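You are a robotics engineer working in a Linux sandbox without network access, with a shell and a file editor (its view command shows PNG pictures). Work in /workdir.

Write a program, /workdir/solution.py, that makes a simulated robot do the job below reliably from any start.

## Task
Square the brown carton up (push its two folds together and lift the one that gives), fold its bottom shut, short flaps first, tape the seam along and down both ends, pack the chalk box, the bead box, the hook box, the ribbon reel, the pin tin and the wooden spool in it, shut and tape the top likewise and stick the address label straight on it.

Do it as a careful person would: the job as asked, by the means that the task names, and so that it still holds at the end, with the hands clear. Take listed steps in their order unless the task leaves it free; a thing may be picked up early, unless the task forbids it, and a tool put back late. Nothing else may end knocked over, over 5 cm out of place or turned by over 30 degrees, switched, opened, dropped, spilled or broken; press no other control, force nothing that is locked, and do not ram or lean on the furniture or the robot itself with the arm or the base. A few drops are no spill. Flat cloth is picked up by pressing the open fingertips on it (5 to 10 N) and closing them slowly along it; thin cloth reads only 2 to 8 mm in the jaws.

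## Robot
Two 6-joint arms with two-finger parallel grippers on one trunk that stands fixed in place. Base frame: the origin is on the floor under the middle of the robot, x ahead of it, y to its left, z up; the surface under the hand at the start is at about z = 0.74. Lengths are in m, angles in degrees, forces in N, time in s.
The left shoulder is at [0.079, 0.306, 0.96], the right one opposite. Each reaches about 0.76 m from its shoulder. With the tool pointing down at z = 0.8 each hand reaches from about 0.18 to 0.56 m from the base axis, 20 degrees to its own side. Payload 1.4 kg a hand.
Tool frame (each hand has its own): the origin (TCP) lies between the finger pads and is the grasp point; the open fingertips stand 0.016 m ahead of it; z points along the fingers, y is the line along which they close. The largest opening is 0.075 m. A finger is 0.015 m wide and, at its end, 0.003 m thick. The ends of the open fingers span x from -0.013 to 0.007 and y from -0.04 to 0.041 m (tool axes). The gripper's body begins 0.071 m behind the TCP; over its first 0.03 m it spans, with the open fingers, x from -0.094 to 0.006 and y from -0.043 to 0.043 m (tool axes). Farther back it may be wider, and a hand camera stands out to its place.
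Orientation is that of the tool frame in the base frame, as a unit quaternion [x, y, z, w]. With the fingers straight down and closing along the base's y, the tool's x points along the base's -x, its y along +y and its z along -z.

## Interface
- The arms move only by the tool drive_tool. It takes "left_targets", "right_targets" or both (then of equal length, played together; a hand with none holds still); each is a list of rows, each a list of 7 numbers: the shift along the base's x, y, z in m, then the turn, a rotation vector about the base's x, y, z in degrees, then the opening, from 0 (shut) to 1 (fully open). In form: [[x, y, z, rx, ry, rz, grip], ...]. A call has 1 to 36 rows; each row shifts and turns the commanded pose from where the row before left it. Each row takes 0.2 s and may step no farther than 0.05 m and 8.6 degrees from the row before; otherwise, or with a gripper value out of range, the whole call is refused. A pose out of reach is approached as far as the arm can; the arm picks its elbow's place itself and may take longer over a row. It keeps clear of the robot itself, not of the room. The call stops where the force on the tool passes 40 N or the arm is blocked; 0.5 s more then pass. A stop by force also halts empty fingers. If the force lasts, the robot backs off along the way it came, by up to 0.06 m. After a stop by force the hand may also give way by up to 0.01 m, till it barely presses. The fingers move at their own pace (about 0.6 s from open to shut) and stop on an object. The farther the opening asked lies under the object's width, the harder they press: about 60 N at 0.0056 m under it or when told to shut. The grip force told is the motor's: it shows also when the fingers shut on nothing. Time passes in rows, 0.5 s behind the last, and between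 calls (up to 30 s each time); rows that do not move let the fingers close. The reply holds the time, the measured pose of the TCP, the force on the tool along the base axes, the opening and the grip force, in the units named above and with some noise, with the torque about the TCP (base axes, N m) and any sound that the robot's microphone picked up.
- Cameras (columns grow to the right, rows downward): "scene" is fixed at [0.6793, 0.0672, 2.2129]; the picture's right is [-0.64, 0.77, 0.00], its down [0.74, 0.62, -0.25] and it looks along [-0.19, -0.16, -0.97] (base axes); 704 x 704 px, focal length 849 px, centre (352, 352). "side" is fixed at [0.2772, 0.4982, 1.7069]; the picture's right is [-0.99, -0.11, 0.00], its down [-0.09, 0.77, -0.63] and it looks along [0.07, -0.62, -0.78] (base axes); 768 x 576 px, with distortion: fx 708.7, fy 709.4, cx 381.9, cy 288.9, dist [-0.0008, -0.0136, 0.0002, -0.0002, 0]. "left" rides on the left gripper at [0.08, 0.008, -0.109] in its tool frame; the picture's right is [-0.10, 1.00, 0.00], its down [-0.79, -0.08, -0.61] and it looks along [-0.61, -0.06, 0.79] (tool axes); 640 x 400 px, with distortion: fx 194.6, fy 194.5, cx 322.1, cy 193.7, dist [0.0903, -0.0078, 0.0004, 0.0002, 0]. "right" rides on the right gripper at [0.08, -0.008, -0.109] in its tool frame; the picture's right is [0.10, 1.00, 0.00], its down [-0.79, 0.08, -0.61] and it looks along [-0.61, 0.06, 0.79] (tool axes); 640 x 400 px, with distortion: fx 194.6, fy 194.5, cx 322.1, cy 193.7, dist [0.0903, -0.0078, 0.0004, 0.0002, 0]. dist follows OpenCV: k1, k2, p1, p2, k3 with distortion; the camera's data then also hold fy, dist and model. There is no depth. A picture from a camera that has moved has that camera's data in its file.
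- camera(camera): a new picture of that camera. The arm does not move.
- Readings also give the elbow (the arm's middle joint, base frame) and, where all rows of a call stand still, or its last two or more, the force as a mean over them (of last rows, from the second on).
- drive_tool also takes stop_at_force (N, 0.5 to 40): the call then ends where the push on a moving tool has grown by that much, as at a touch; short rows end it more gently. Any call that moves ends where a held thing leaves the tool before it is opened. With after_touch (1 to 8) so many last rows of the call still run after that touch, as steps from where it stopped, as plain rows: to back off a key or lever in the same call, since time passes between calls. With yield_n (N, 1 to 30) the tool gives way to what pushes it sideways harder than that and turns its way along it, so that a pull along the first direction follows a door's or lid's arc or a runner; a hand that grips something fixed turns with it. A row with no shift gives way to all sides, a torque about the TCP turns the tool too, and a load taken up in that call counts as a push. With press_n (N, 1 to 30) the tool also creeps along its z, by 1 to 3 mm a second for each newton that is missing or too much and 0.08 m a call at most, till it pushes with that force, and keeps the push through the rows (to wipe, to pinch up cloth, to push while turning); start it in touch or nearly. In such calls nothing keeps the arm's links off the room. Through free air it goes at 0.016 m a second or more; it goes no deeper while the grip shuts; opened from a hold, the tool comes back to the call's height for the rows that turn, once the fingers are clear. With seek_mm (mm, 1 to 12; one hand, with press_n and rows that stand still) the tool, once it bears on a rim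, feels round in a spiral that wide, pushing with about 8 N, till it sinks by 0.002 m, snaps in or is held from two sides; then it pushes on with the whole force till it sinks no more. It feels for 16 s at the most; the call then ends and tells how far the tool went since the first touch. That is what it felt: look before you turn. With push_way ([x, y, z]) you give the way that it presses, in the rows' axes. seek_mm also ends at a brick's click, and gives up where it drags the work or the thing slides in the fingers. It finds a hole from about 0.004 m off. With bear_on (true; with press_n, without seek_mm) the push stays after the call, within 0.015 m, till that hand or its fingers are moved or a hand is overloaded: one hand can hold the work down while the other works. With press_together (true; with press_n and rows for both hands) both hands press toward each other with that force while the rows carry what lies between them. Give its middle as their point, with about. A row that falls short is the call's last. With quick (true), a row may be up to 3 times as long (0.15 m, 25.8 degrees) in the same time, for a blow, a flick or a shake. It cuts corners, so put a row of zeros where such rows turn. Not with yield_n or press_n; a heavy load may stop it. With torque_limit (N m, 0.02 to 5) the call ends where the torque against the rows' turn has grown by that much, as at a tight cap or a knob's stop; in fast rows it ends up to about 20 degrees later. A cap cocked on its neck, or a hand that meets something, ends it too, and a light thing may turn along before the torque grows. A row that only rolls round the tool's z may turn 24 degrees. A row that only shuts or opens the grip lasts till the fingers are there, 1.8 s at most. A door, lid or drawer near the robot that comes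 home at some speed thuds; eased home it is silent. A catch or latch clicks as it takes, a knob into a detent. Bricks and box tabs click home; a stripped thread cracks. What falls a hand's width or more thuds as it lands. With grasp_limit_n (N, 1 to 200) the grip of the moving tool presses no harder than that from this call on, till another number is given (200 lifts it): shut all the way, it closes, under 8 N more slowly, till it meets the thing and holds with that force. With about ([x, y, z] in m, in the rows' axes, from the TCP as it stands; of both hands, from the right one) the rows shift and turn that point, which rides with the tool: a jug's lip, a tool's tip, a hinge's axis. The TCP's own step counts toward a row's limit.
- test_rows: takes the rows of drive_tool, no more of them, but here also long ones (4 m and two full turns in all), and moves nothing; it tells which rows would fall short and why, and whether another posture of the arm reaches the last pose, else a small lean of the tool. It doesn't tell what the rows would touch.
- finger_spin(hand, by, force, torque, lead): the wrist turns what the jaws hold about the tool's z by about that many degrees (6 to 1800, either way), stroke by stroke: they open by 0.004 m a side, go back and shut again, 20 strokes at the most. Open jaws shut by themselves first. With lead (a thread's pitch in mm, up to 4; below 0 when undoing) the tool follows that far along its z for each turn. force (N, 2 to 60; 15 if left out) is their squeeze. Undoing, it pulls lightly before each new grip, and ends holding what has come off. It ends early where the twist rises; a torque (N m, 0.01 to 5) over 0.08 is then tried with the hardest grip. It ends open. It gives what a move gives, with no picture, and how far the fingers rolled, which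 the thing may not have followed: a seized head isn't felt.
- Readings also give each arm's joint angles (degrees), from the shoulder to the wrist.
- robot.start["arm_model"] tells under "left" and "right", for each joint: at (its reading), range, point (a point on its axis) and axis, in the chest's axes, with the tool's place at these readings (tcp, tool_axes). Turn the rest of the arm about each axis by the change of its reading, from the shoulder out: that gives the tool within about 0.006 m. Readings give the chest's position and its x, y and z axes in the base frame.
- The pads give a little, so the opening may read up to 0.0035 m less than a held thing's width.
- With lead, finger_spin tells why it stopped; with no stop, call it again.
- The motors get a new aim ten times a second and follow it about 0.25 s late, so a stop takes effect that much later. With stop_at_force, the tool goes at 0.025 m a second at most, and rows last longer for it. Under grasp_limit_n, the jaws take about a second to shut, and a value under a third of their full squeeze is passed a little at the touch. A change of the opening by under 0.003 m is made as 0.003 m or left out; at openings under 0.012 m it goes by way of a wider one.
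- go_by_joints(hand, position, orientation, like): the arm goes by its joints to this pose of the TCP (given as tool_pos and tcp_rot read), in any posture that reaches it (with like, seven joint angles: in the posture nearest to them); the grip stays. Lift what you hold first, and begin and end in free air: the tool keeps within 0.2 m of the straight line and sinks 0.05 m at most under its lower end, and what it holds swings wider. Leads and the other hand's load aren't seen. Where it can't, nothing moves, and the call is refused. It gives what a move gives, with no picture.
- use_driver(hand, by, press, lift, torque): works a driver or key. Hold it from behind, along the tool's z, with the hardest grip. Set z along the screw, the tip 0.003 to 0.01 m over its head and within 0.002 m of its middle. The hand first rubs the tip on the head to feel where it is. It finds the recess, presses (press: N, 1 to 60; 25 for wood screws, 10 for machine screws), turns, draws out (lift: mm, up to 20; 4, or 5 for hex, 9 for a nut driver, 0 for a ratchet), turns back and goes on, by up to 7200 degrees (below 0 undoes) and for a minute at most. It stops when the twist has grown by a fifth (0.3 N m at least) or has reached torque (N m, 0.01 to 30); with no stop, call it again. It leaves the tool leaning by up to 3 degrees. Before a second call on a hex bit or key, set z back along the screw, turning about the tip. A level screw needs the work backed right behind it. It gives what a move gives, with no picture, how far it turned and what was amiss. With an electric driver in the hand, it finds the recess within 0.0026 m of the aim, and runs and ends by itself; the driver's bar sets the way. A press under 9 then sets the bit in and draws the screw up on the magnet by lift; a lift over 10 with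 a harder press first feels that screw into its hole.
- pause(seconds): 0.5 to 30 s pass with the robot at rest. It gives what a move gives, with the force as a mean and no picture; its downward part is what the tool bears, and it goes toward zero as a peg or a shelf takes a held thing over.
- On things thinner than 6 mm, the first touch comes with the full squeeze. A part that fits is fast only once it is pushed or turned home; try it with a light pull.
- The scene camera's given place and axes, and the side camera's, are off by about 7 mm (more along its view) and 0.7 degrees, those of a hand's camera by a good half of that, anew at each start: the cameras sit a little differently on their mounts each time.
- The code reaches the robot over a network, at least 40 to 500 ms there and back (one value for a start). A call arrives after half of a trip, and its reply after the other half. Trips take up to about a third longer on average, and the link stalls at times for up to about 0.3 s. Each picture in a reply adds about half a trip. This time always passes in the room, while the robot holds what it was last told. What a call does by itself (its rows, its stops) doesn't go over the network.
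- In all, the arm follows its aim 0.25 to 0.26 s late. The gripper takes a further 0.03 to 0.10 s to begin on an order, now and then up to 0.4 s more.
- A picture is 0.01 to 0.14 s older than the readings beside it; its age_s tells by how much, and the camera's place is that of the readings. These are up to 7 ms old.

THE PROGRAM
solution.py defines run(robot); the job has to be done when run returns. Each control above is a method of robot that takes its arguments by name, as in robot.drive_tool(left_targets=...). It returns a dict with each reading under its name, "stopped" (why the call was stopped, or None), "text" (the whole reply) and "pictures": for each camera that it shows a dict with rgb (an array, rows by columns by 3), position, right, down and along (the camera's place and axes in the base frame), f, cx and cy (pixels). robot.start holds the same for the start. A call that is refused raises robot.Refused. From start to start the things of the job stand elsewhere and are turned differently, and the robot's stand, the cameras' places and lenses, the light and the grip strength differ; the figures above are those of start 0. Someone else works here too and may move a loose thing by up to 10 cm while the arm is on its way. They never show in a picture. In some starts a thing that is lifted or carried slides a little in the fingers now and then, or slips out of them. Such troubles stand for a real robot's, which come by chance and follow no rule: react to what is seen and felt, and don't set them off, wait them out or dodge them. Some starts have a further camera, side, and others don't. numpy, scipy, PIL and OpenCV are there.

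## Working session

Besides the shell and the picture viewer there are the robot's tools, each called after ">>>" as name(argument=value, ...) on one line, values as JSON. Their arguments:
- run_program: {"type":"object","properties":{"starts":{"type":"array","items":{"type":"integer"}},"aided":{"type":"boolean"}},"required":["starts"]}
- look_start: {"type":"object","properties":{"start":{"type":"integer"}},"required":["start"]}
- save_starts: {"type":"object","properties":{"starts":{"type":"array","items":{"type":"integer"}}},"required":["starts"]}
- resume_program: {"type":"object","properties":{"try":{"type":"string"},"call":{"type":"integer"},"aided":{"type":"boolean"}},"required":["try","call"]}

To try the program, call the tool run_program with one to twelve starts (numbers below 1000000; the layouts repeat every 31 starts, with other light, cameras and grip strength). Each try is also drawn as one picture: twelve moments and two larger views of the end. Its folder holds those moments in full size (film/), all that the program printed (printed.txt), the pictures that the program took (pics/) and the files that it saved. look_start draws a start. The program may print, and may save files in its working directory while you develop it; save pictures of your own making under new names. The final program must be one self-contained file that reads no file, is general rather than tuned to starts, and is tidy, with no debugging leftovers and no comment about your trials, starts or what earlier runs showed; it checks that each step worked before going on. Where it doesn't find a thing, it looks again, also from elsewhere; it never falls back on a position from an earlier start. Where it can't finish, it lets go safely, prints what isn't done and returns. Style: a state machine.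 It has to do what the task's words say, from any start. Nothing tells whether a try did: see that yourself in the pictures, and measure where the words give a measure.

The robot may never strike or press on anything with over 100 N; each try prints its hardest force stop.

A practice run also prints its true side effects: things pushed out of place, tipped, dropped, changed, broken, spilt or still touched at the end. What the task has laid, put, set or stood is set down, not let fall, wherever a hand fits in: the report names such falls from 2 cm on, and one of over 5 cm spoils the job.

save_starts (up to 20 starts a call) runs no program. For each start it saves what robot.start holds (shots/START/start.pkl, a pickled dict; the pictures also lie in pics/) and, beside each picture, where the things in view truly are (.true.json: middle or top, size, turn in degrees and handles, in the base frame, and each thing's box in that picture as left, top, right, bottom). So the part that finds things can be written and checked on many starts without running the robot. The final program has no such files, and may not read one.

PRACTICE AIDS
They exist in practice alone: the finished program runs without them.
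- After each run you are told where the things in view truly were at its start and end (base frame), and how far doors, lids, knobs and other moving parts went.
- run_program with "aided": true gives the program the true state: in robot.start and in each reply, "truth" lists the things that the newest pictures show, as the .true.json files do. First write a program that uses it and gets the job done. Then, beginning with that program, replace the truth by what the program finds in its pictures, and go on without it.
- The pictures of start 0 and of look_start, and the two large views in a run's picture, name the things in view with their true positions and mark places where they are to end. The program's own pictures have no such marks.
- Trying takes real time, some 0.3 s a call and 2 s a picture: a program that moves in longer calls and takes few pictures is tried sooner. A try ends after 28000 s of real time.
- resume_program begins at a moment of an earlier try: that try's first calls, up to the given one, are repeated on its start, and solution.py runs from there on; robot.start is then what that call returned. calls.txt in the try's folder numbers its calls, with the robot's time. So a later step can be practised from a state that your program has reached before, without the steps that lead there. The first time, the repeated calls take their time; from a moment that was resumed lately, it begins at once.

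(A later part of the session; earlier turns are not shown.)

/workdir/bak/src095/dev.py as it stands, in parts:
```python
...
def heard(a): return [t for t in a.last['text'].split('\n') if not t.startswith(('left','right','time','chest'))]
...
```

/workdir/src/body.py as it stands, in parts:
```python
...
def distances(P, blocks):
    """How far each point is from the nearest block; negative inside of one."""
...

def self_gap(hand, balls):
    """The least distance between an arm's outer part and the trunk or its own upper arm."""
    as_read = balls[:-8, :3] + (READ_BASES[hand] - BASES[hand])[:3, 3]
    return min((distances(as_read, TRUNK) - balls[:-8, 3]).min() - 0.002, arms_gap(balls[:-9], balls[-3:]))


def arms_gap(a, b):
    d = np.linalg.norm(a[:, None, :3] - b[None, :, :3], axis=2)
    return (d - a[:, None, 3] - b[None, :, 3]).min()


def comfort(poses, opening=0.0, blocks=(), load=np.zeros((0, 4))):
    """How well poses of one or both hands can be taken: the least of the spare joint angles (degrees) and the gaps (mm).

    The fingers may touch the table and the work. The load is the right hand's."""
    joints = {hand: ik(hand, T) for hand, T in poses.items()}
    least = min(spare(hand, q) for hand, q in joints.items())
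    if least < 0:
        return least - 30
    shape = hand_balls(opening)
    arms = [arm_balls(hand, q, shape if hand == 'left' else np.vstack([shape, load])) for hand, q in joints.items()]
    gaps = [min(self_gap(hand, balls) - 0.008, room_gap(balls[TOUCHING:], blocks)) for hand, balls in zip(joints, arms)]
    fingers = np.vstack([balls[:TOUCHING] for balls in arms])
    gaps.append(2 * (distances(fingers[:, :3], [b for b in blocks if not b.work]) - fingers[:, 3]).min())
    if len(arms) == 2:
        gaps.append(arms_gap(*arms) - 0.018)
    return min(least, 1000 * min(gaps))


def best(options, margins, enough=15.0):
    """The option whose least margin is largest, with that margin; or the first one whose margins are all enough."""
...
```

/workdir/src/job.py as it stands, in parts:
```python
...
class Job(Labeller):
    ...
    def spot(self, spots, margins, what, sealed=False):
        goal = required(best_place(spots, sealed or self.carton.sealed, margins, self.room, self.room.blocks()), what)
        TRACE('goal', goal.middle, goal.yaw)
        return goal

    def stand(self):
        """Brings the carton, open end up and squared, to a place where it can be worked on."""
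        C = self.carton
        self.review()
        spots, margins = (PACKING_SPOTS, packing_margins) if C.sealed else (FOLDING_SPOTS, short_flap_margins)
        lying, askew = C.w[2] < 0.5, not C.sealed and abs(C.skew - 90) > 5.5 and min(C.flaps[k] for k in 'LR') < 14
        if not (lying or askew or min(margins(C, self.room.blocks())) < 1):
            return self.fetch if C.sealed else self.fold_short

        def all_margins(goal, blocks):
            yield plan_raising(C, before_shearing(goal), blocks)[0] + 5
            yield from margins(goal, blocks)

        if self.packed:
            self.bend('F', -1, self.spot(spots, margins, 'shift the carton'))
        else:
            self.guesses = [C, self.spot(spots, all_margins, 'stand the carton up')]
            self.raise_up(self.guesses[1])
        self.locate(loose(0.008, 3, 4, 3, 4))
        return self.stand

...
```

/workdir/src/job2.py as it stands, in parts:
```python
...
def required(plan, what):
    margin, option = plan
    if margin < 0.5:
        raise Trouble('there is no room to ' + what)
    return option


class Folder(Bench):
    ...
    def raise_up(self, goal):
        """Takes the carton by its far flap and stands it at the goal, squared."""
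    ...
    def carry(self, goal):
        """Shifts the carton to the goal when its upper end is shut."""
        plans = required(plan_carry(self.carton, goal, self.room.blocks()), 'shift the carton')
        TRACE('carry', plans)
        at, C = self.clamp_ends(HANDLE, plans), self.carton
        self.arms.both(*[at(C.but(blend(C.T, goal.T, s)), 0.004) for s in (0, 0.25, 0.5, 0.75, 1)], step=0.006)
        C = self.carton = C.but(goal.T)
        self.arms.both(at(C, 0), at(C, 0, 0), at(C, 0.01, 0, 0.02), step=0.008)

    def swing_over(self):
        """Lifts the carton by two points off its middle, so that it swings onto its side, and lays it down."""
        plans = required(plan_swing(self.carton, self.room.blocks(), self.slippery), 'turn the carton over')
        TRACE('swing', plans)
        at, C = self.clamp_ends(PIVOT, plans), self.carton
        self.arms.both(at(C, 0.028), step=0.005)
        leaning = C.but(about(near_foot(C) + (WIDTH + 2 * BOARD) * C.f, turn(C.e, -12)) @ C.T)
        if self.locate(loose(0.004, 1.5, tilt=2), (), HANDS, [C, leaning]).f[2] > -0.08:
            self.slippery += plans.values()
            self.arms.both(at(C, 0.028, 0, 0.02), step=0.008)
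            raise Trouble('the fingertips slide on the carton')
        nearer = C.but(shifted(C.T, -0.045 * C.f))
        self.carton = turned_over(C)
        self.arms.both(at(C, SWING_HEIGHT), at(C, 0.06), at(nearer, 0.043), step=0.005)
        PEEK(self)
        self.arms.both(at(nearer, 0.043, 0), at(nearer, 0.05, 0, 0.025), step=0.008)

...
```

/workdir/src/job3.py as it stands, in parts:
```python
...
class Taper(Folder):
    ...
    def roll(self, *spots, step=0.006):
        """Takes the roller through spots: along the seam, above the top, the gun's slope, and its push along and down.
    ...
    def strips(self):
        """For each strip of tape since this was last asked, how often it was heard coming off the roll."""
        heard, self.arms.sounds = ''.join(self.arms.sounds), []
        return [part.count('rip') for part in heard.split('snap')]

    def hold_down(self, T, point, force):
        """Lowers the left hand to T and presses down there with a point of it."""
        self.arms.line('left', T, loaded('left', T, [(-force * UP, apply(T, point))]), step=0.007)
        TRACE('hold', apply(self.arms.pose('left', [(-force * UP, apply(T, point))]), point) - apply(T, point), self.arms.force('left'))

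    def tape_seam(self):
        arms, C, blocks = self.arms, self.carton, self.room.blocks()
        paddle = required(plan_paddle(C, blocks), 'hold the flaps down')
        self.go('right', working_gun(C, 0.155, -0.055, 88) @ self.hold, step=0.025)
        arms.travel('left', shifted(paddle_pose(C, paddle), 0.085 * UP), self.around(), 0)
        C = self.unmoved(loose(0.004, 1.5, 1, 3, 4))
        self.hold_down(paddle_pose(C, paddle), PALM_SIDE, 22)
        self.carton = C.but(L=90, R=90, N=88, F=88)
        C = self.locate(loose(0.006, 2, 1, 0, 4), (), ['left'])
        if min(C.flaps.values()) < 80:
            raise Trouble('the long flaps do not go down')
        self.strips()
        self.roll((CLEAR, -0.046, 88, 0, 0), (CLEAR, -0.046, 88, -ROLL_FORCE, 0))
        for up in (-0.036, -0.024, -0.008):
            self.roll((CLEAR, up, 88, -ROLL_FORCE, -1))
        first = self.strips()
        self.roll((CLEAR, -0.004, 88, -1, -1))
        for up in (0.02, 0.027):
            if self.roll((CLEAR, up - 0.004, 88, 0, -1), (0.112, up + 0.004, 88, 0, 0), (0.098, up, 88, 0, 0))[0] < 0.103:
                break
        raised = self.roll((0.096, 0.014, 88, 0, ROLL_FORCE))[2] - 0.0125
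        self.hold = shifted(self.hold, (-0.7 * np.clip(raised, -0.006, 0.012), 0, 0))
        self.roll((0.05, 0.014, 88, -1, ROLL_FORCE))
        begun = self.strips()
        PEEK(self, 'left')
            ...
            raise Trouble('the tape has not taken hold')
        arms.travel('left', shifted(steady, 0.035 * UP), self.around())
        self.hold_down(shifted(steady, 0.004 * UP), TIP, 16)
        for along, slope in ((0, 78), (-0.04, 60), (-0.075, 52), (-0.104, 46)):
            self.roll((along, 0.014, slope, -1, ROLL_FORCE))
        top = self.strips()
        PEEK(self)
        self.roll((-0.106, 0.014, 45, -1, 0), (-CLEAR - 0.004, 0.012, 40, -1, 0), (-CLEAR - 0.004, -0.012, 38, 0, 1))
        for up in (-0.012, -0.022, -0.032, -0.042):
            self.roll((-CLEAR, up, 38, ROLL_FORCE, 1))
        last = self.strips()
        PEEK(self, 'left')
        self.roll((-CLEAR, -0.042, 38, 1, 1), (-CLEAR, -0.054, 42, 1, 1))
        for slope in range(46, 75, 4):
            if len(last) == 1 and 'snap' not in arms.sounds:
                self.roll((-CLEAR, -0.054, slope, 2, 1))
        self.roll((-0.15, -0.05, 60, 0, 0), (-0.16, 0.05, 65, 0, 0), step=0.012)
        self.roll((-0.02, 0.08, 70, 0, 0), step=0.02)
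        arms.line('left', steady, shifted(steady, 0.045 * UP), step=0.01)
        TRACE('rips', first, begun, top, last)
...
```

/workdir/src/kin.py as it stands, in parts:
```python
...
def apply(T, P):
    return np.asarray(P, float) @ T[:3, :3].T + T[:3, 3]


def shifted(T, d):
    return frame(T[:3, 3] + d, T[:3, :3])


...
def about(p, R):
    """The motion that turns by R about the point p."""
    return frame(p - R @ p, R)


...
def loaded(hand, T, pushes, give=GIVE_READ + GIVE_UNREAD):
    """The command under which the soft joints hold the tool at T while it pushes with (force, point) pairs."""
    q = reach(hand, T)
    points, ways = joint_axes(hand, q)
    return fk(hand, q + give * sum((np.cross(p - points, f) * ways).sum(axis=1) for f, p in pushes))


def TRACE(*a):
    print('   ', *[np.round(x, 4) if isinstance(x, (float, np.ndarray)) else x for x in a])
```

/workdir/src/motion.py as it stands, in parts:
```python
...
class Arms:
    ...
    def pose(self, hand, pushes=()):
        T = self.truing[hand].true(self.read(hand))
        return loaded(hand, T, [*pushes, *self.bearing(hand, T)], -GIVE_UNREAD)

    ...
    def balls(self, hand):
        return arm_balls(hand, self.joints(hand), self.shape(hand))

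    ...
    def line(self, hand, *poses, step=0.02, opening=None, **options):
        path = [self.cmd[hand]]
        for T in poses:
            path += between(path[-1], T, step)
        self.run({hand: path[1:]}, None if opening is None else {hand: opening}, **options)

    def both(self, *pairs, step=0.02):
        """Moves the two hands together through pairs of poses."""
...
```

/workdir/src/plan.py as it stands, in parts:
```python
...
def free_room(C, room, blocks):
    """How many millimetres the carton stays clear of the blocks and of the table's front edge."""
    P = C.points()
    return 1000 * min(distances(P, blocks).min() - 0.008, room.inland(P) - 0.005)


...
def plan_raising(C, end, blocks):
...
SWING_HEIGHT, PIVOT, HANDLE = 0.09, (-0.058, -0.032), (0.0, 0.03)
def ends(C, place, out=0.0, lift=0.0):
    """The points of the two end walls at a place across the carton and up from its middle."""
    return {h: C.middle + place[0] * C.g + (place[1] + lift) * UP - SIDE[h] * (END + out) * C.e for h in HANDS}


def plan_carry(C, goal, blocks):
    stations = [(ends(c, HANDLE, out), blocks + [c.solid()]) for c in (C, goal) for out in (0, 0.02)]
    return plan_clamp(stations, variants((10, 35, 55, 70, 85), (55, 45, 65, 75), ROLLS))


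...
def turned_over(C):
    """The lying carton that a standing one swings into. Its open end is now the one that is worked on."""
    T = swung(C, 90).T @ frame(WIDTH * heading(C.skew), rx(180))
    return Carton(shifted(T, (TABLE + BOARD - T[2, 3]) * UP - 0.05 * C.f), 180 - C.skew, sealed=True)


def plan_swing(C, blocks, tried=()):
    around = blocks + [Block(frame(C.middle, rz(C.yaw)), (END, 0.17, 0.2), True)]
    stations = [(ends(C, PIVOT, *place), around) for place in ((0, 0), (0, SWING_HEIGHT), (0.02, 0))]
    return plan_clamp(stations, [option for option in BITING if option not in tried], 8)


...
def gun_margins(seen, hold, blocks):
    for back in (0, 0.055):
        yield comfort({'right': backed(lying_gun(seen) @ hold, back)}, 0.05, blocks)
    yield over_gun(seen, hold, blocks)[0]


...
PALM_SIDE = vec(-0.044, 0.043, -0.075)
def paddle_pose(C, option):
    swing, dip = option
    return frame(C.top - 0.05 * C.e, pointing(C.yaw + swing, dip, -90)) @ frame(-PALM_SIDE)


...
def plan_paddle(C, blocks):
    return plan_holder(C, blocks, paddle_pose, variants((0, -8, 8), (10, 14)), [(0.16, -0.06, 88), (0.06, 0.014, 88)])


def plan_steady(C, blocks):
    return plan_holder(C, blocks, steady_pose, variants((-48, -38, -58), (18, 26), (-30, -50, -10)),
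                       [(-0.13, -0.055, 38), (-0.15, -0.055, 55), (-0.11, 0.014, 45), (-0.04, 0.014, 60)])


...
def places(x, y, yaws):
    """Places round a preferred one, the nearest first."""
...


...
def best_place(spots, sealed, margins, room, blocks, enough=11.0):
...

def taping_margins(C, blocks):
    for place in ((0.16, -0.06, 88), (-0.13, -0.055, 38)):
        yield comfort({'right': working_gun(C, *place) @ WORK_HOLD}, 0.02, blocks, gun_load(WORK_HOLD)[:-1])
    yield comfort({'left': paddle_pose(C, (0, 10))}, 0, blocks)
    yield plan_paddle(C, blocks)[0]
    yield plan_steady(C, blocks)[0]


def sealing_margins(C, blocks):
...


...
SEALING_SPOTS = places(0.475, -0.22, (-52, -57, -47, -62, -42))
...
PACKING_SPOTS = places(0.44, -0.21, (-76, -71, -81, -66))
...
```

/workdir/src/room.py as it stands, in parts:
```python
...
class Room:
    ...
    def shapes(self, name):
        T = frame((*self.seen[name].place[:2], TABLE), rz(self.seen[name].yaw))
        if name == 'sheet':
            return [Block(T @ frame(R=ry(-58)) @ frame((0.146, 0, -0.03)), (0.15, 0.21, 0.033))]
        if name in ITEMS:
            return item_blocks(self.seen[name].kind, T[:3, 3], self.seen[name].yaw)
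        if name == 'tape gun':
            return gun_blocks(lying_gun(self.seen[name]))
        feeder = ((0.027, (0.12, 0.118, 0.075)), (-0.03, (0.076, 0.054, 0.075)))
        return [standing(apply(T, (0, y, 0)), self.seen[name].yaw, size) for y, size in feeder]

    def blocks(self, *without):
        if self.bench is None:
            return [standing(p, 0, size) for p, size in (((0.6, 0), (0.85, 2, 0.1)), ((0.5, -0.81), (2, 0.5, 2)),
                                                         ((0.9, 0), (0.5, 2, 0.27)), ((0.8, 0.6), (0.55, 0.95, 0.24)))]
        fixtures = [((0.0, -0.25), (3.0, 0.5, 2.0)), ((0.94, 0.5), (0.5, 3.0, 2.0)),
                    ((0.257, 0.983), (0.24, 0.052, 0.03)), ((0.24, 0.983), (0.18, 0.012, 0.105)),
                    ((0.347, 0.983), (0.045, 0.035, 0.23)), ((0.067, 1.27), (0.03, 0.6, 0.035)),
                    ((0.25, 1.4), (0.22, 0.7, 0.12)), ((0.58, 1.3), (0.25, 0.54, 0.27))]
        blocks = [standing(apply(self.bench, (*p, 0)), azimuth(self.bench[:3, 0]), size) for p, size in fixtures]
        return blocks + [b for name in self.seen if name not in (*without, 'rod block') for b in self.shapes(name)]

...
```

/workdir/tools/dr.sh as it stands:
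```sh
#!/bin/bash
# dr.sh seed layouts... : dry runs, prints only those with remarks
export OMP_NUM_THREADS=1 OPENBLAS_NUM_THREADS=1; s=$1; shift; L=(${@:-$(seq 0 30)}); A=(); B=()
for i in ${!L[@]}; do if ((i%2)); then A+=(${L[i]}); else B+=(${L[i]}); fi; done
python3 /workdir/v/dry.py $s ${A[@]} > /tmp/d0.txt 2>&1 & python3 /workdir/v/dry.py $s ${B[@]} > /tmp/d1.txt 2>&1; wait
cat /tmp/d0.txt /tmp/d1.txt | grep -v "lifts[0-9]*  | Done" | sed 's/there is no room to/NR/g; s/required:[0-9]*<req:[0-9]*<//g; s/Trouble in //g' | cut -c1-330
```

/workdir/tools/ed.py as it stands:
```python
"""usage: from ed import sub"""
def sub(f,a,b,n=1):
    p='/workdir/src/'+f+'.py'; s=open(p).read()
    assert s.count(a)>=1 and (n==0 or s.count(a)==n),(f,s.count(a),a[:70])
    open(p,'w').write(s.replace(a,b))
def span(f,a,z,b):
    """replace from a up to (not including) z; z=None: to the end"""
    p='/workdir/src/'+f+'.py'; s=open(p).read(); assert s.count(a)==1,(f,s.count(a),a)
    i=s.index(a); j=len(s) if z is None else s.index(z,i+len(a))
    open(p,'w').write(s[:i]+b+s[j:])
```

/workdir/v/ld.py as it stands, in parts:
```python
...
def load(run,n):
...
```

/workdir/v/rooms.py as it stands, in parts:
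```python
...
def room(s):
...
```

View /workdir/v/a.png

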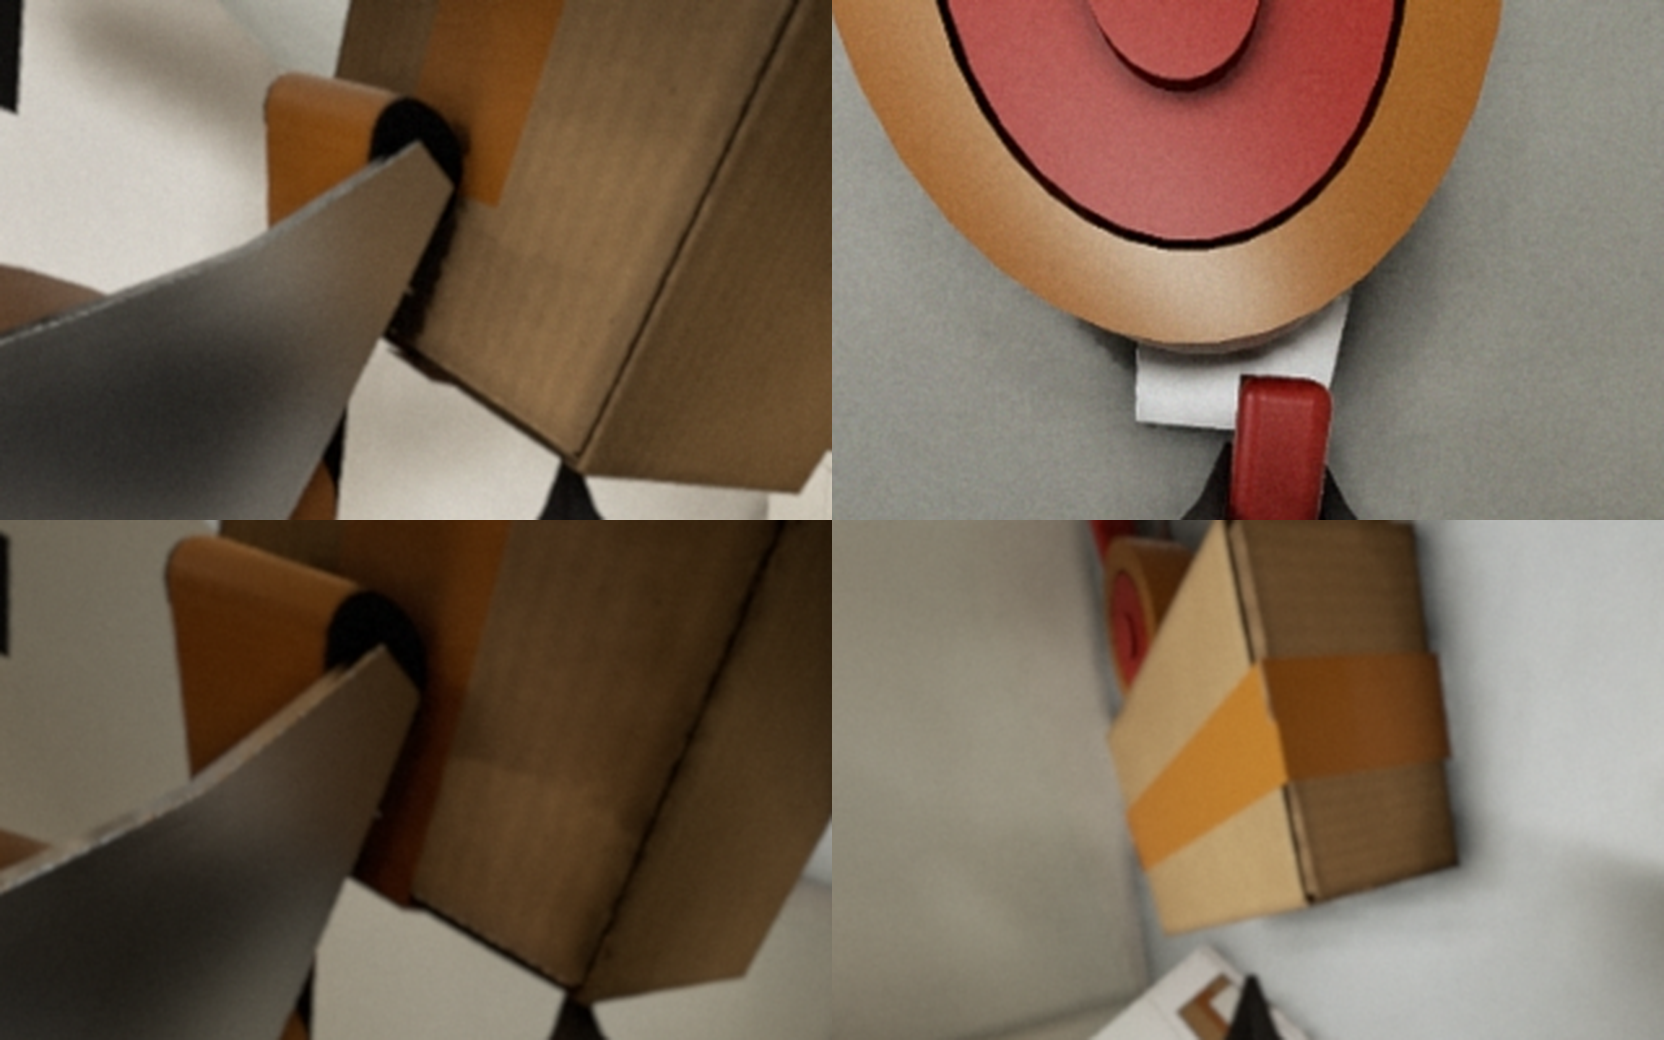

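```bash
cd /workdir; sed -n 28,36p src/plan.py; sed -n 74,97p src/plan.py; cat > v/e1.py <<'EOF'
import sys; sys.path.insert(0,'tools')
from ed import *
sub('body','''def self_gap(hand, balls):
    """The least distance between an arm's outer part and the trunk or its own upper arm."""
    as_read = balls[:-8, :3] + (READ_BASES[hand] - BASES[hand])[:3, 3]
    return min((distances(as_read, TRUNK) - balls[:-8, 3]).min()''','''def as_read(hand, balls):
    """An arm's balls where the robot itself takes them to be."""
    return balls + (READ_BASES[hand] - BASES[hand])[:, 3]


def self_gap(hand, balls):
    """The least distance between an arm's outer part and the trunk or its own upper arm."""
    return min((distances(as_read(hand, balls)[:-8, :3], TRUNK) - balls[:-8, 3]).min()''')
sub('body','''        gaps.append(arms_gap(*arms) - 0.018)
''','''        left, right = map(as_read, joints, arms)
        gaps += [arms_gap(*arms) - 0.018, arms_gap(left[-8:], right[:len(shape)]) - 0.038]
''')
sub('room','((0.0, -0.25), (3.0, 0.5, 2.0))','((0.0, -0.241), (3.0, 0.5, 2.0))')
sub('room','T[:3, 3], self.seen[name].yaw)\n','T[:3, 3], self.seen[name].yaw, 0.007)\n')
sub('plan','for back in (0, 0.055):','for back in (0, 0.06):')
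sub('plan','''    stations = [(ends(C, PIVOT, *place), around) for place in ((0, 0), (0, SWING_HEIGHT), (0.02, 0))]
''','''    stations = [(ends(C, np.add(PIVOT, (ahead, 0)), *place), around) for ahead, *place in ((0, 0, 0), (0.045, 0, SWING_HEIGHT), (0, 0.02, 0))]
''')
sub('job2','''        nearer = C.but(shifted(C.T, -0.045 * C.f))
        self.carton = turned_over(C)
        self.arms.both(at(C, SWING_HEIGHT), at(C, 0.06), at(nearer, 0.043), step=0.005)
''','''        farther, past, nearer = (C.but(shifted(C.T, ahead * C.f)) for ahead in (0.045, -0.02, -0.04))
        self.carton = turned_over(C)
        self.arms.both(at(C, SWING_HEIGHT), at(farther, 0.08), at(farther, 0.059), at(past, 0.054), at(nearer, 0.043), step=0.005)
''')
sub('job3','''        self.arms.line('left', T, loaded('left', T, [(-force * UP, apply(T, point))]), step=0.007)
        TRACE('hold', apply(self.arms.pose('left', [(-force * UP, apply(T, point))]), point) - apply(T, point), self.arms.force('left'))
''','''        pushes = [(-force * UP, apply(T, point))]
        self.arms.line('left', T, loaded('left', T, pushes), step=0.007)
        TRACE('hold', apply(self.arms.pose('left', pushes), point) - apply(T, point), self.arms.force('left'))
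        return (apply(self.arms.pose('left', pushes), point) - apply(T, point))[2]

    def roll_on_end(self, side, slope, heights):
        """Rolls over an end wall through some heights, and pushes harder till the tape is heard. Returns the strips."""
        for force in ROLL_FORCE + vec(0, 2.5, 5) + (side < 0):
            self.roll((side * CLEAR, heights[0], slope, -side * force, 0))
            if 'rip' in self.arms.sounds:
                break
        for up in heights[1:]:
            self.roll((side * CLEAR, up, slope, -side * force, -side))
        return self.strips()
''')
sub('job3','''presses down there with a point of it."""''','''presses down there with a point of it. Returns how far above that stays."""''')
sub('job3','''        self.hold_down(paddle_pose(C, paddle), PALM_SIDE, 22)
''','''        above = self.hold_down(paddle_pose(C, paddle), PALM_SIDE, 22)
''')
sub('job3','''        if min(C.flaps.values()) < 80:
''','''        if above > 0.004 or min(C.flaps.values()) < 66:
''')
sub('job3','''        self.roll((CLEAR, -0.046, 88, 0, 0), (CLEAR, -0.046, 88, -ROLL_FORCE, 0))
        for up in (-0.036, -0.024, -0.008):
            self.roll((CLEAR, up, 88, -ROLL_FORCE, -1))
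        first = self.strips()
''','''        self.roll((CLEAR, -0.046, 88, 0, 0))
        first = self.roll_on_end(1, 88, (-0.046, -0.036, -0.024, -0.008))
''')
sub('job3','''        for up in (-0.012, -0.022, -0.032, -0.042):
            self.roll((-CLEAR, up, 38, ROLL_FORCE, 1))
        last = self.strips()
''','''        last = self.roll_on_end(-1, 38, (-0.014, -0.022, -0.032, -0.042))
''')
sub('plan','''def taping_margins(C, blocks):''','''def lying_place(C, end, room, blocks):
    """Where a lying carton can be shifted to, so that it can be stood up from there."""
    def moved(place, yaw):
        return C.but(shifted(about(C.middle, rz(yaw - C.yaw)) @ C.T, vec(*place, C.middle[2]) - C.middle))

    def margins(c):
        yield free_room(c, room, blocks)
        yield plan_raising(c, end, blocks)[0] + 4
        yield plan_carry(C, c, blocks)[0] + 8

    return best((moved(*spot) for spot in places(0.45, -0.2, (-76, -86))), margins, 10)


def taping_margins(C, blocks):''')
sub('job','''        else:
            self.guesses = [C, self.spot(spots, all_margins, 'stand the carton up')]
            self.raise_up(self.guesses[1])
''','''        elif (plan := best_place(spots, C.sealed, all_margins, self.room, self.room.blocks()))[0] < 0.5 and lying:
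            self.carry(required(lying_place(C, self.spot(spots, margins, 'work'), self.room, self.room.blocks()), 'shift the carton'))
        else:
            self.guesses = [C, required(plan, 'stand the carton up')]
            self.raise_up(self.guesses[1])
''')
sub('job2','"""Shifts the carton to the goal when its upper end is shut."""','"""Shifts the carton to the goal when it lies or its upper end is shut."""')
EOF
python3 v/e1.py; cat > v/t1.py <<'EOF'
import sys; sys.path[:0]=['/workdir/src','/workdir/v']
from ld import *
j=load('107/67',335); C=j.carton; b=j.room.blocks()
t=time.time(); end=j.spot(PACKING_SPOTS,packing_margins,'w'); m,c=lying_place(C,end,j.room,b); print(m,c.middle,c.yaw,plan_carry(C,c,b),time.time()-t)
for r,n in (('107/77',700),('107/78',850),('107/66',740),('101/37',800)):
    j=load(r,n); C=j.carton; b=j.room.blocks(); print(j.at,plan_steady(C,b),plan_paddle(C,b)); m,g=best_place(SEALING_SPOTS,True,sealing_margins,j.room,b); print('  ',m,g.middle,g.yaw,C.middle,C.yaw,list(sealing_margins(g,b)))
EOF
python3 v/t1.py | sed 's/np.float64//g'
```

```text
    return standing_here.but(shifted(standing_here.T, (C.T - tilted(standing_here, 90).T)[:3, 3] * (1, 1, 0)))


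def free_room(C, room, blocks):
    """How many millimetres the carton stays clear of the blocks and of the table's front edge."""
    P = C.points()
    return 1000 * min(distances(P, blocks).min() - 0.008, room.inland(P) - 0.005)



ROLLS = (-90, -45, 0, 45, 90)
BITING = [(45, 30, -30), (45, 30, 0), (0, 10, -90), (15, 10, -90), (30, 25, 0), (55, 30, -15), (45, 40, -15), (30, 50, -15),
          (0, 50, 0), (0, 50, -45), (0, 50, -90)]


def clamping(points, hand, option):
    """One of two hands whose shut fingertips hold the carton between them at a pair of points."""
    swing, dip, roll = option
    return tipped(points[hand], pointing(azimuth(points[other(hand)] - points[hand]) + SIDE[hand] * swing, dip, SIDE[hand] * roll))


def plan_clamp(stations, options, enough=15.0):
    """For each hand, how it points while the carton is taken through stations: pairs of points and the blocks there."""
    plans = {}
    for hand in HANDS:
        def margins(option):
            for points, blocks in stations:
                yield comfort({h: clamping(points, h, o) for h, o in (plans | {hand: option}).items()}, 0, blocks)

        margin, plans[hand] = best(options, margins, enough)
    return margin, plans


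    goal [ 0.46  -0.21   0.794] -76.0
18.20646147124799 [ 0.45  -0.2    0.818] -75.99999999999999 ((18.94938324695124), {'left': (10, 55, -90), 'right': (35, 55, -90)}) 0.34046363830566406
(697, 'tape') ((7.855663572234536), (-38, 18, -10)) ((19.157614041556702), (0, 10))
   6.72013843696574 [ 0.448 -0.214  0.794] -59.99999999999999 [ 0.446 -0.234  0.794] -62.54274889693571 [43.72448417439554, (9.01371232446676), 29.446096796991682, (19.157614041556926), (9.01371232446676), 6.72013843696574, 12.728924770143905]
(844, 'tape') ((21.158027759909373), (-38, 18, -30)) ((19.157614041553703), (0, 10))
   13.561221337320632 [ 0.495 -0.26   0.794] -52.0 [ 0.522 -0.242  0.794] -56.50050513353601 [38.59674712337564, (21.306024846106794), 25.36786590302121, (19.157614041556812), (21.306024846106794), 14.823083031479939, 13.561221337320632]
(733, 'tape') (24.932469088366737, (-48, 18, -30)) ((19.157614041556702), (0, 10))
   13.110076444889998 [ 0.495 -0.22   0.794] -52.0 [ 0.495 -0.216  0.794] -52.3514955347658 [36.540242252854384, (25.117460460375128), 27.06643824455466, (19.157614041556812), (25.117460460375128), 13.110076444889998, 13.143719303618852]
(792, 'tape') ((21.37804707044646), (-38, 18, -30)) ((19.157614041555814), (0, 10))
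   11.583151322093244 [ 0.495 -0.22   0.794] -52.0 [ 0.535 -0.218  0.794] -52.2138119039532 [40.76434873225558, 33.1788845096782, 25.50876461447271, (19.157614041556702), 26.51244106706509, 11.89267831512521, 11.583151322093244]
```

```bash
cd /workdir; cat > v/e1.py <<'EOF'
import sys; sys.path.insert(0,'tools')
from ed import *
sub('plan','(-0.11, 0.014, 45), (-0.04','(-0.135, 0.012, 40), (-0.1, 0.014, 46), (-0.04')
EOF
python3 v/e1.py; tools/dr.sh 4
```

```text
3 t1408 cpu16 lifts12 nowatch | Done.
11 t1363 cpu16 lifts12 nowatch | Done.
15 t1259 cpu18 lifts9 hold the carton 3; tape the seam 4; bend a flap 2 | Done.
25 t1396 cpu16 lifts12 nowatch | Done.
6 t1415 cpu23 lifts12 nowatch | Done.
30 t1430 cpu25 lifts12 bend a flap 2 | Done.
```

```bash
cd /workdir && cat solution.py && cat tools/sol.sh && ls src tools && wc -l src/*.py && free -m && df -h /workdir | tail -1
```

```text
import sys; sys.path.insert(0,'/workdir/src')
def run(robot):
    import harness; harness.main(robot,None,None,lambda job,name: name==None)
#!/bin/bash
# sol.sh [resume] [state] [stop state]
q(){ if [ -z "$1" -o "$1" = - ]; then echo None; else echo "'$1'"; fi; }
cat > /workdir/solution.py <<X
import sys; sys.path.insert(0,'/workdir/src')
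def run(robot):
    import harness; harness.main(robot,$(q $1),$(q $2),lambda job,name: name==$(q $3))
X
src:
__pycache__
body.py
calib.py
carton.py
dev.py
dev0.py
eyes.py
find.py
harness.py
head.txt
job.py
job1.py
job2.py
job3.py
job4.py
job5.py
kin.py
motion.py
plan.py
room.py
vision.py
x_drop.py

tools:
build.py
crop.py
dr.sh
draw.py
dry.py
ed.py
exp.sh
last.sh
lc.sh
m.py
mont.py
ortho.py
pic.py
sol.sh
tab.py
tr.sh
   119 src/body.py
    77 src/calib.py
    74 src/carton.py
    33 src/dev.py
   109 src/dev0.py
    90 src/eyes.py
   265 src/find.py
    92 src/harness.py
   319 src/job.py
   187 src/job1.py
   254 src/job2.py
   152 src/job3.py
   130 src/job4.py
    86 src/job5.py
   231 src/kin.py
   253 src/motion.py
   779 src/plan.py
    73 src/room.py
   265 src/vision.py
    24 src/x_drop.py
  3612 total
               total        used        free      shared  buff/cache   available
Mem:            3984         392        3499          13         354        3591
Swap:              0           0           0
/dev/vda        252G  7.7G   74G  10% /
```

>>> run_program(starts=[81,82,83,84,85,86,88,89,90,91,92], aided=true)

```text
start 81: the program ran to its end; ended at 1342 s after 799 calls; force stops 0; side effects: none; picture: runs/108_start81/film.png
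truly, at the start (base frame, m): brown carton middle [0.406, -0.128, 0.742], turned -87.0 degrees; chalk box middle [0.458, 0.04, 0.752], turned 20.0 degrees; brown carton inside top [0.362, -0.13, 0.818], turned -87.0 degrees; bead box middle [0.36, 0.038, 0.757], turned -97.0 degrees; hook box middle [0.566, -0.001, 0.75], turned 10.0 degrees; ribbon reel middle [0.281, 0.199, 0.754], turned -128.0 degrees; pin tin middle [0.261, 0.011, 0.753], turned 7.0 degrees; wooden spool middle [0.427, 0.21, 0.76], turned -134.0 degrees; address label middle [0.575, 0.129, 0.815], turned -87.0 degrees; brown carton left bottom flap middle [0.32, -0.097, 0.748], turned to 0.0 degrees (shut 90.0, open 0.0); brown carton front bottom flap middle [0.318, -0.132, 0.742], turned to 0.0 degrees (shut 90.0, open 0.0); brown carton left wall middle [0.405, -0.093, 0.748], turned to 2.0 degrees (shut 90.0, open 0.0); brown carton back bottom flap middle [0.324, -0.282, 0.751], turned to 0.0 degrees (shut 90.0, open 0.0); cone holder middle [0.261, 0.471, 0.757], turned -87.0 degrees; cone holder middle [0.264, 0.411, 0.757], turned -87.0 degrees; brown carton back wall middle [0.413, -0.278, 0.751], turned to 178.0 degrees (shut 90.0, open 0.0)
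truly, at the end (base frame, m): brown carton middle [0.569, -0.146, 0.792], turned -47.0 degrees; chalk box middle [0.587, -0.219, 0.759], turned -58.0 degrees; brown carton inside top [0.512, -0.198, 0.748], turned -47.0 degrees; bead box middle [0.534, -0.176, 0.76], turned -49.0 degrees; hook box middle [0.496, -0.132, 0.757], turned -52.0 degrees; ribbon reel middle [0.461, -0.17, 0.761], turned -138.0 degrees; pin tin middle [0.54, -0.257, 0.76], turned 158.0 degrees; wooden spool middle [0.5, -0.22, 0.764], turned -10.0 degrees; address label middle [0.575, 0.129, 0.815], turned -87.0 degrees; spool rod middle [0.362, 0.3, 0.794], turned -87.0 degrees; spool rod middle [0.404, 0.302, 0.794], turned -87.0 degrees; cone holder middle [0.264, 0.411, 0.757], turned -87.0 degrees; cone holder middle [0.267, 0.351, 0.757], turned -87.0 degrees; spool rod middle [0.446, 0.304, 0.794], turned -87.0 degrees; cone holder middle [0.261, 0.471, 0.757], turned -87.0 degrees; cone holder middle [0.27, 0.291, 0.757], turned -87.0 degrees
truly, parts that move: brown carton left bottom flap turns from 90 (shut) to 0 (open) degrees: 0 at the start, -1.2 to 165.6 on the way, 89.7 at the end; brown carton front bottom flap turns from 90 (shut) to 0 (open) degrees: 0 at the start, -3.7 to 90.3 on the way, 89.9 at the end; brown carton left wall turns from 90 (shut) to 0 (open) degrees: 2 at the start, 2 to 90 on the way, 88.2 at the end; brown carton back bottom flap turns from 90 (shut) to 0 (open) degrees: 0 at the start, -2 to 90.3 on the way, 89.9 at the end; brown carton back wall turns from 90 (shut) to 0 (open) degrees: 178 at the start, 87.3 to 178 on the way, 91.8 at the end; brown carton left top flap turns from 90 (shut) to 0 (open) degrees: 0 at the start, -0.7 to 146.6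 on the way, 88.1 at the end; brown carton front top flap turns from 90 (shut) to 0 (open) degrees: 0 at the start, -0.7 to 83.8 on the way, 42.1 at the end; brown carton back top flap turns from 90 (shut) to 0 (open) degrees: 0 at the start, -0.7 to 82.9 on the way, 42.2 at the end
@722 tape: stopped in row 16 (right hand): the held thing left the tool; the commanded pose is now the measure
@796 Not done: shutting and taping the top, sticking the label on, tidying up.
END call 799 t1341 cpu98 mem266 [0.569,

start 82: the program ran to its end; ended at 1572 s after 894 calls; force stops 0; side effects: none; picture: runs/108_start82/film.png
truly, at the start (base frame, m): brown carton middle [0.434, -0.304, 0.742], turned -83.0 degrees; chalk box middle [0.377, -0.077, 0.752], turned 72.0 degrees; brown carton inside top [0.39, -0.31, 0.818], turned -83.0 degrees; bead box middle [0.5, -0.135, 0.757], turned 103.0 degrees; hook box middle [0.453, 0.055, 0.75], turned 10.0 degrees; ribbon reel middle [0.25, 0.123, 0.754], turned 52.0 degrees; pin tin middle [0.335, 0.068, 0.753], turned -117.0 degrees; wooden spool middle [0.367, -0.147, 0.76], turned 89.0 degrees; address label middle [0.571, 0.019, 0.815], turned -90.0 degrees; cone holder middle [0.292, 0.376, 0.757], turned -93.0 degrees; cone holder middle [0.289, 0.316, 0.757], turned -93.0 degrees; felt pad middle [0.296, 0.452, 0.744], turned -93.0 degrees; thread guide bar middle [0.382, 0.412, 0.746], turned -93.0 degrees; brown carton left bottom flap middle [0.346, -0.28, 0.748], turned to 0.0 degrees (shut 90.0, open 0.0); cone holder middle [0.287, 0.256, 0.757], turned -93.0 degrees; brown carton front bottom flap middle [0.346, -0.315, 0.742], turned to 0.0 degrees (shut 90.0, open 0.0)
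truly, at the end (base frame, m): brown carton middle [0.537, -0.218, 0.792], turned -57.0 degrees; chalk box middle [0.537, -0.293, 0.759], turned -62.0 degrees; brown carton inside top [0.472, -0.26, 0.748], turned -57.0 degrees; bead box middle [0.508, -0.238, 0.76], turned -61.0 degrees; hook box middle [0.471, -0.186, 0.757], turned 133.0 degrees; ribbon reel middle [0.431, -0.23, 0.761], turned 17.0 degrees; pin tin middle [0.482, -0.317, 0.76], turned -136.0 degrees; wooden spool middle [0.455, -0.279, 0.764], turned -178.0 degrees; address label middle [0.453, -0.286, 0.845], turned -148.0 degrees; cone holder middle [0.292, 0.376, 0.757], turned -93.0 degrees; felt pad middle [0.296, 0.452, 0.744], turned -93.0 degrees; cone holder middle [0.289, 0.316, 0.757], turned -93.0 degrees; thread guide bar middle [0.382, 0.412, 0.746], turned -93.0 degrees; felt pad middle [0.3, 0.535, 0.744], turned -93.0 degrees; cone holder middle [0.287, 0.256, 0.757], turned -93.0 degrees; spool rod middle [0.377, 0.197, 0.794], turned -93.0 degrees
truly, parts that move: brown carton left bottom flap turns from 90 (shut) to 0 (open) degrees: 0 at the start, -1.8 to 164.9 on the way, 89.7 at the end; brown carton front bottom flap turns from 90 (shut) to 0 (open) degrees: 0 at the start, -3.7 to 90.4 on the way, 90 at the end; brown carton left wall turns from 90 (shut) to 0 (open) degrees: 2 at the start, 2 to 90.5 on the way, 87.4 at the end; brown carton left top flap turns from 90 (shut) to 0 (open) degrees: 0 at the start, -0.3 to 146.6 on the way, 90 at the end; brown carton front top flap turns from 90 (shut) to 0 (open) degrees: 0 at the start, -17.4 to 90.3 on the way, 90.2 at the end; brown carton back wall turns from 90 (shut) to 0 (open) degrees: 178 at the start, 89.5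 to 178 on the way, 92.6 at the end; brown carton back bottom flap turns from 90 (shut) to 0 (open) degrees: 0 at the start, -6.5 to 90.3 on the way, 90 at the end; brown carton back top flap turns from 90 (shut) to 0 (open) degrees: 0 at the start, -0.3 to 90.3 on the way, 90.3 at the end
@50 clear_bench: the fingers missed the wooden spool
@891 Done.
END call 894 t1570 cpu76 mem228 [0.537,

start 83: the program ran to its end; ended at 1298 s after 858 calls; force stops 0; side effects: none; picture: runs/108_start83/film.png
truly, at the start (base frame, m): brown carton middle [0.502, -0.206, 0.742], turned -112.0 degrees; chalk box middle [0.463, 0.06, 0.752], turned -64.0 degrees; brown carton inside top [0.461, -0.189, 0.818], turned -112.0 degrees; bead box middle [0.631, -0.053, 0.757], turned -173.0 degrees; hook box middle [0.579, 0.151, 0.75], turned 12.0 degrees; ribbon reel middle [0.341, 0.057, 0.754], turned 161.0 degrees; pin tin middle [0.423, 0.137, 0.753], turned 176.0 degrees; wooden spool middle [0.347, -0.057, 0.76], turned 43.0 degrees; address label middle [0.681, 0.094, 0.815], turned -77.0 degrees; cone holder middle [0.349, 0.397, 0.757], turned -88.0 degrees; brown carton back bottom flap middle [0.364, -0.312, 0.751], turned to 0.0 degrees (shut 90.0, open 0.0); felt pad middle [0.346, 0.473, 0.744], turned -88.0 degrees; cone holder middle [0.351, 0.337, 0.757], turned -88.0 degrees; brown carton front bottom flap middle [0.42, -0.173, 0.742], turned to 0.0 degrees (shut 90.0, open 0.0); brown carton back wall middle [0.446, -0.345, 0.751], turned to 178.0 degrees (shut 90.0, open 0.0); felt pad middle [0.342, 0.556, 0.744], turned -88.0 degrees
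truly, at the end (base frame, m): brown carton middle [0.539, -0.169, 0.792], turned -52.0 degrees; chalk box middle [0.544, -0.239, 0.759], turned -59.0 degrees; brown carton inside top [0.479, -0.216, 0.748], turned -52.0 degrees; bead box middle [0.508, -0.19, 0.76], turned 127.0 degrees; hook box middle [0.469, -0.14, 0.757], turned 140.0 degrees; ribbon reel middle [0.435, -0.19, 0.761], turned -34.0 degrees; pin tin middle [0.493, -0.269, 0.76], turned 128.0 degrees; wooden spool middle [0.46, -0.231, 0.764], turned 131.0 degrees; address label middle [0.463, -0.246, 0.845], turned -143.0 degrees; cone holder middle [0.349, 0.397, 0.757], turned -88.0 degrees; cone holder middle [0.351, 0.337, 0.757], turned -88.0 degrees; felt pad middle [0.346, 0.473, 0.744], turned -88.0 degrees; cone holder middle [0.354, 0.277, 0.757], turned -88.0 degrees; thread guide bar middle [0.435, 0.441, 0.746], turned -88.0 degrees; felt pad middle [0.342, 0.556, 0.744], turned -88.0 degrees; spool rod middle [0.449, 0.226, 0.794], turned -88.0 degrees
truly, parts that move: brown carton back bottom flap turns from 90 (shut) to 0 (open) degrees: 0 at the start, -1.5 to 90.3 on the way, 90 at the end; brown carton front bottom flap turns from 90 (shut) to 0 (open) degrees: 0 at the start, -2.9 to 90.3 on the way, 90 at the end; brown carton back wall turns from 90 (shut) to 0 (open) degrees: 178 at the start, 89.7 to 178 on the way, 92.1 at the end; brown carton left bottom flap turns from 90 (shut) to 0 (open) degrees: 0 at the start, -1.7 to 164.2 on the way, 89.7 at the end; brown carton left wall turns from 90 (shut) to 0 (open) degrees: 2 at the start, 2 to 90.3 on the way, 87.9 at the end; brown carton left top flap turns from 90 (shut) to 0 (open) degrees: 0 at the start, -0.5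 to 146.6 on the way, 90 at the end; brown carton front top flap turns from 90 (shut) to 0 (open) degrees: 0 at the start, -0.3 to 90.3 on the way, 90.2 at the end; brown carton right bottom flap turns from 90 (shut) to 0 (open) degrees: -0 at the start, -0.4 to 163.1 on the way, 89.7 at the end
@855 Done.
END call 858 t1298 cpu62 mem263 [0.539,

start 84: the program ran to its end; ended at 714 s after 346 calls; force stops 0; side effects: none; picture: runs/108_start84/film.png
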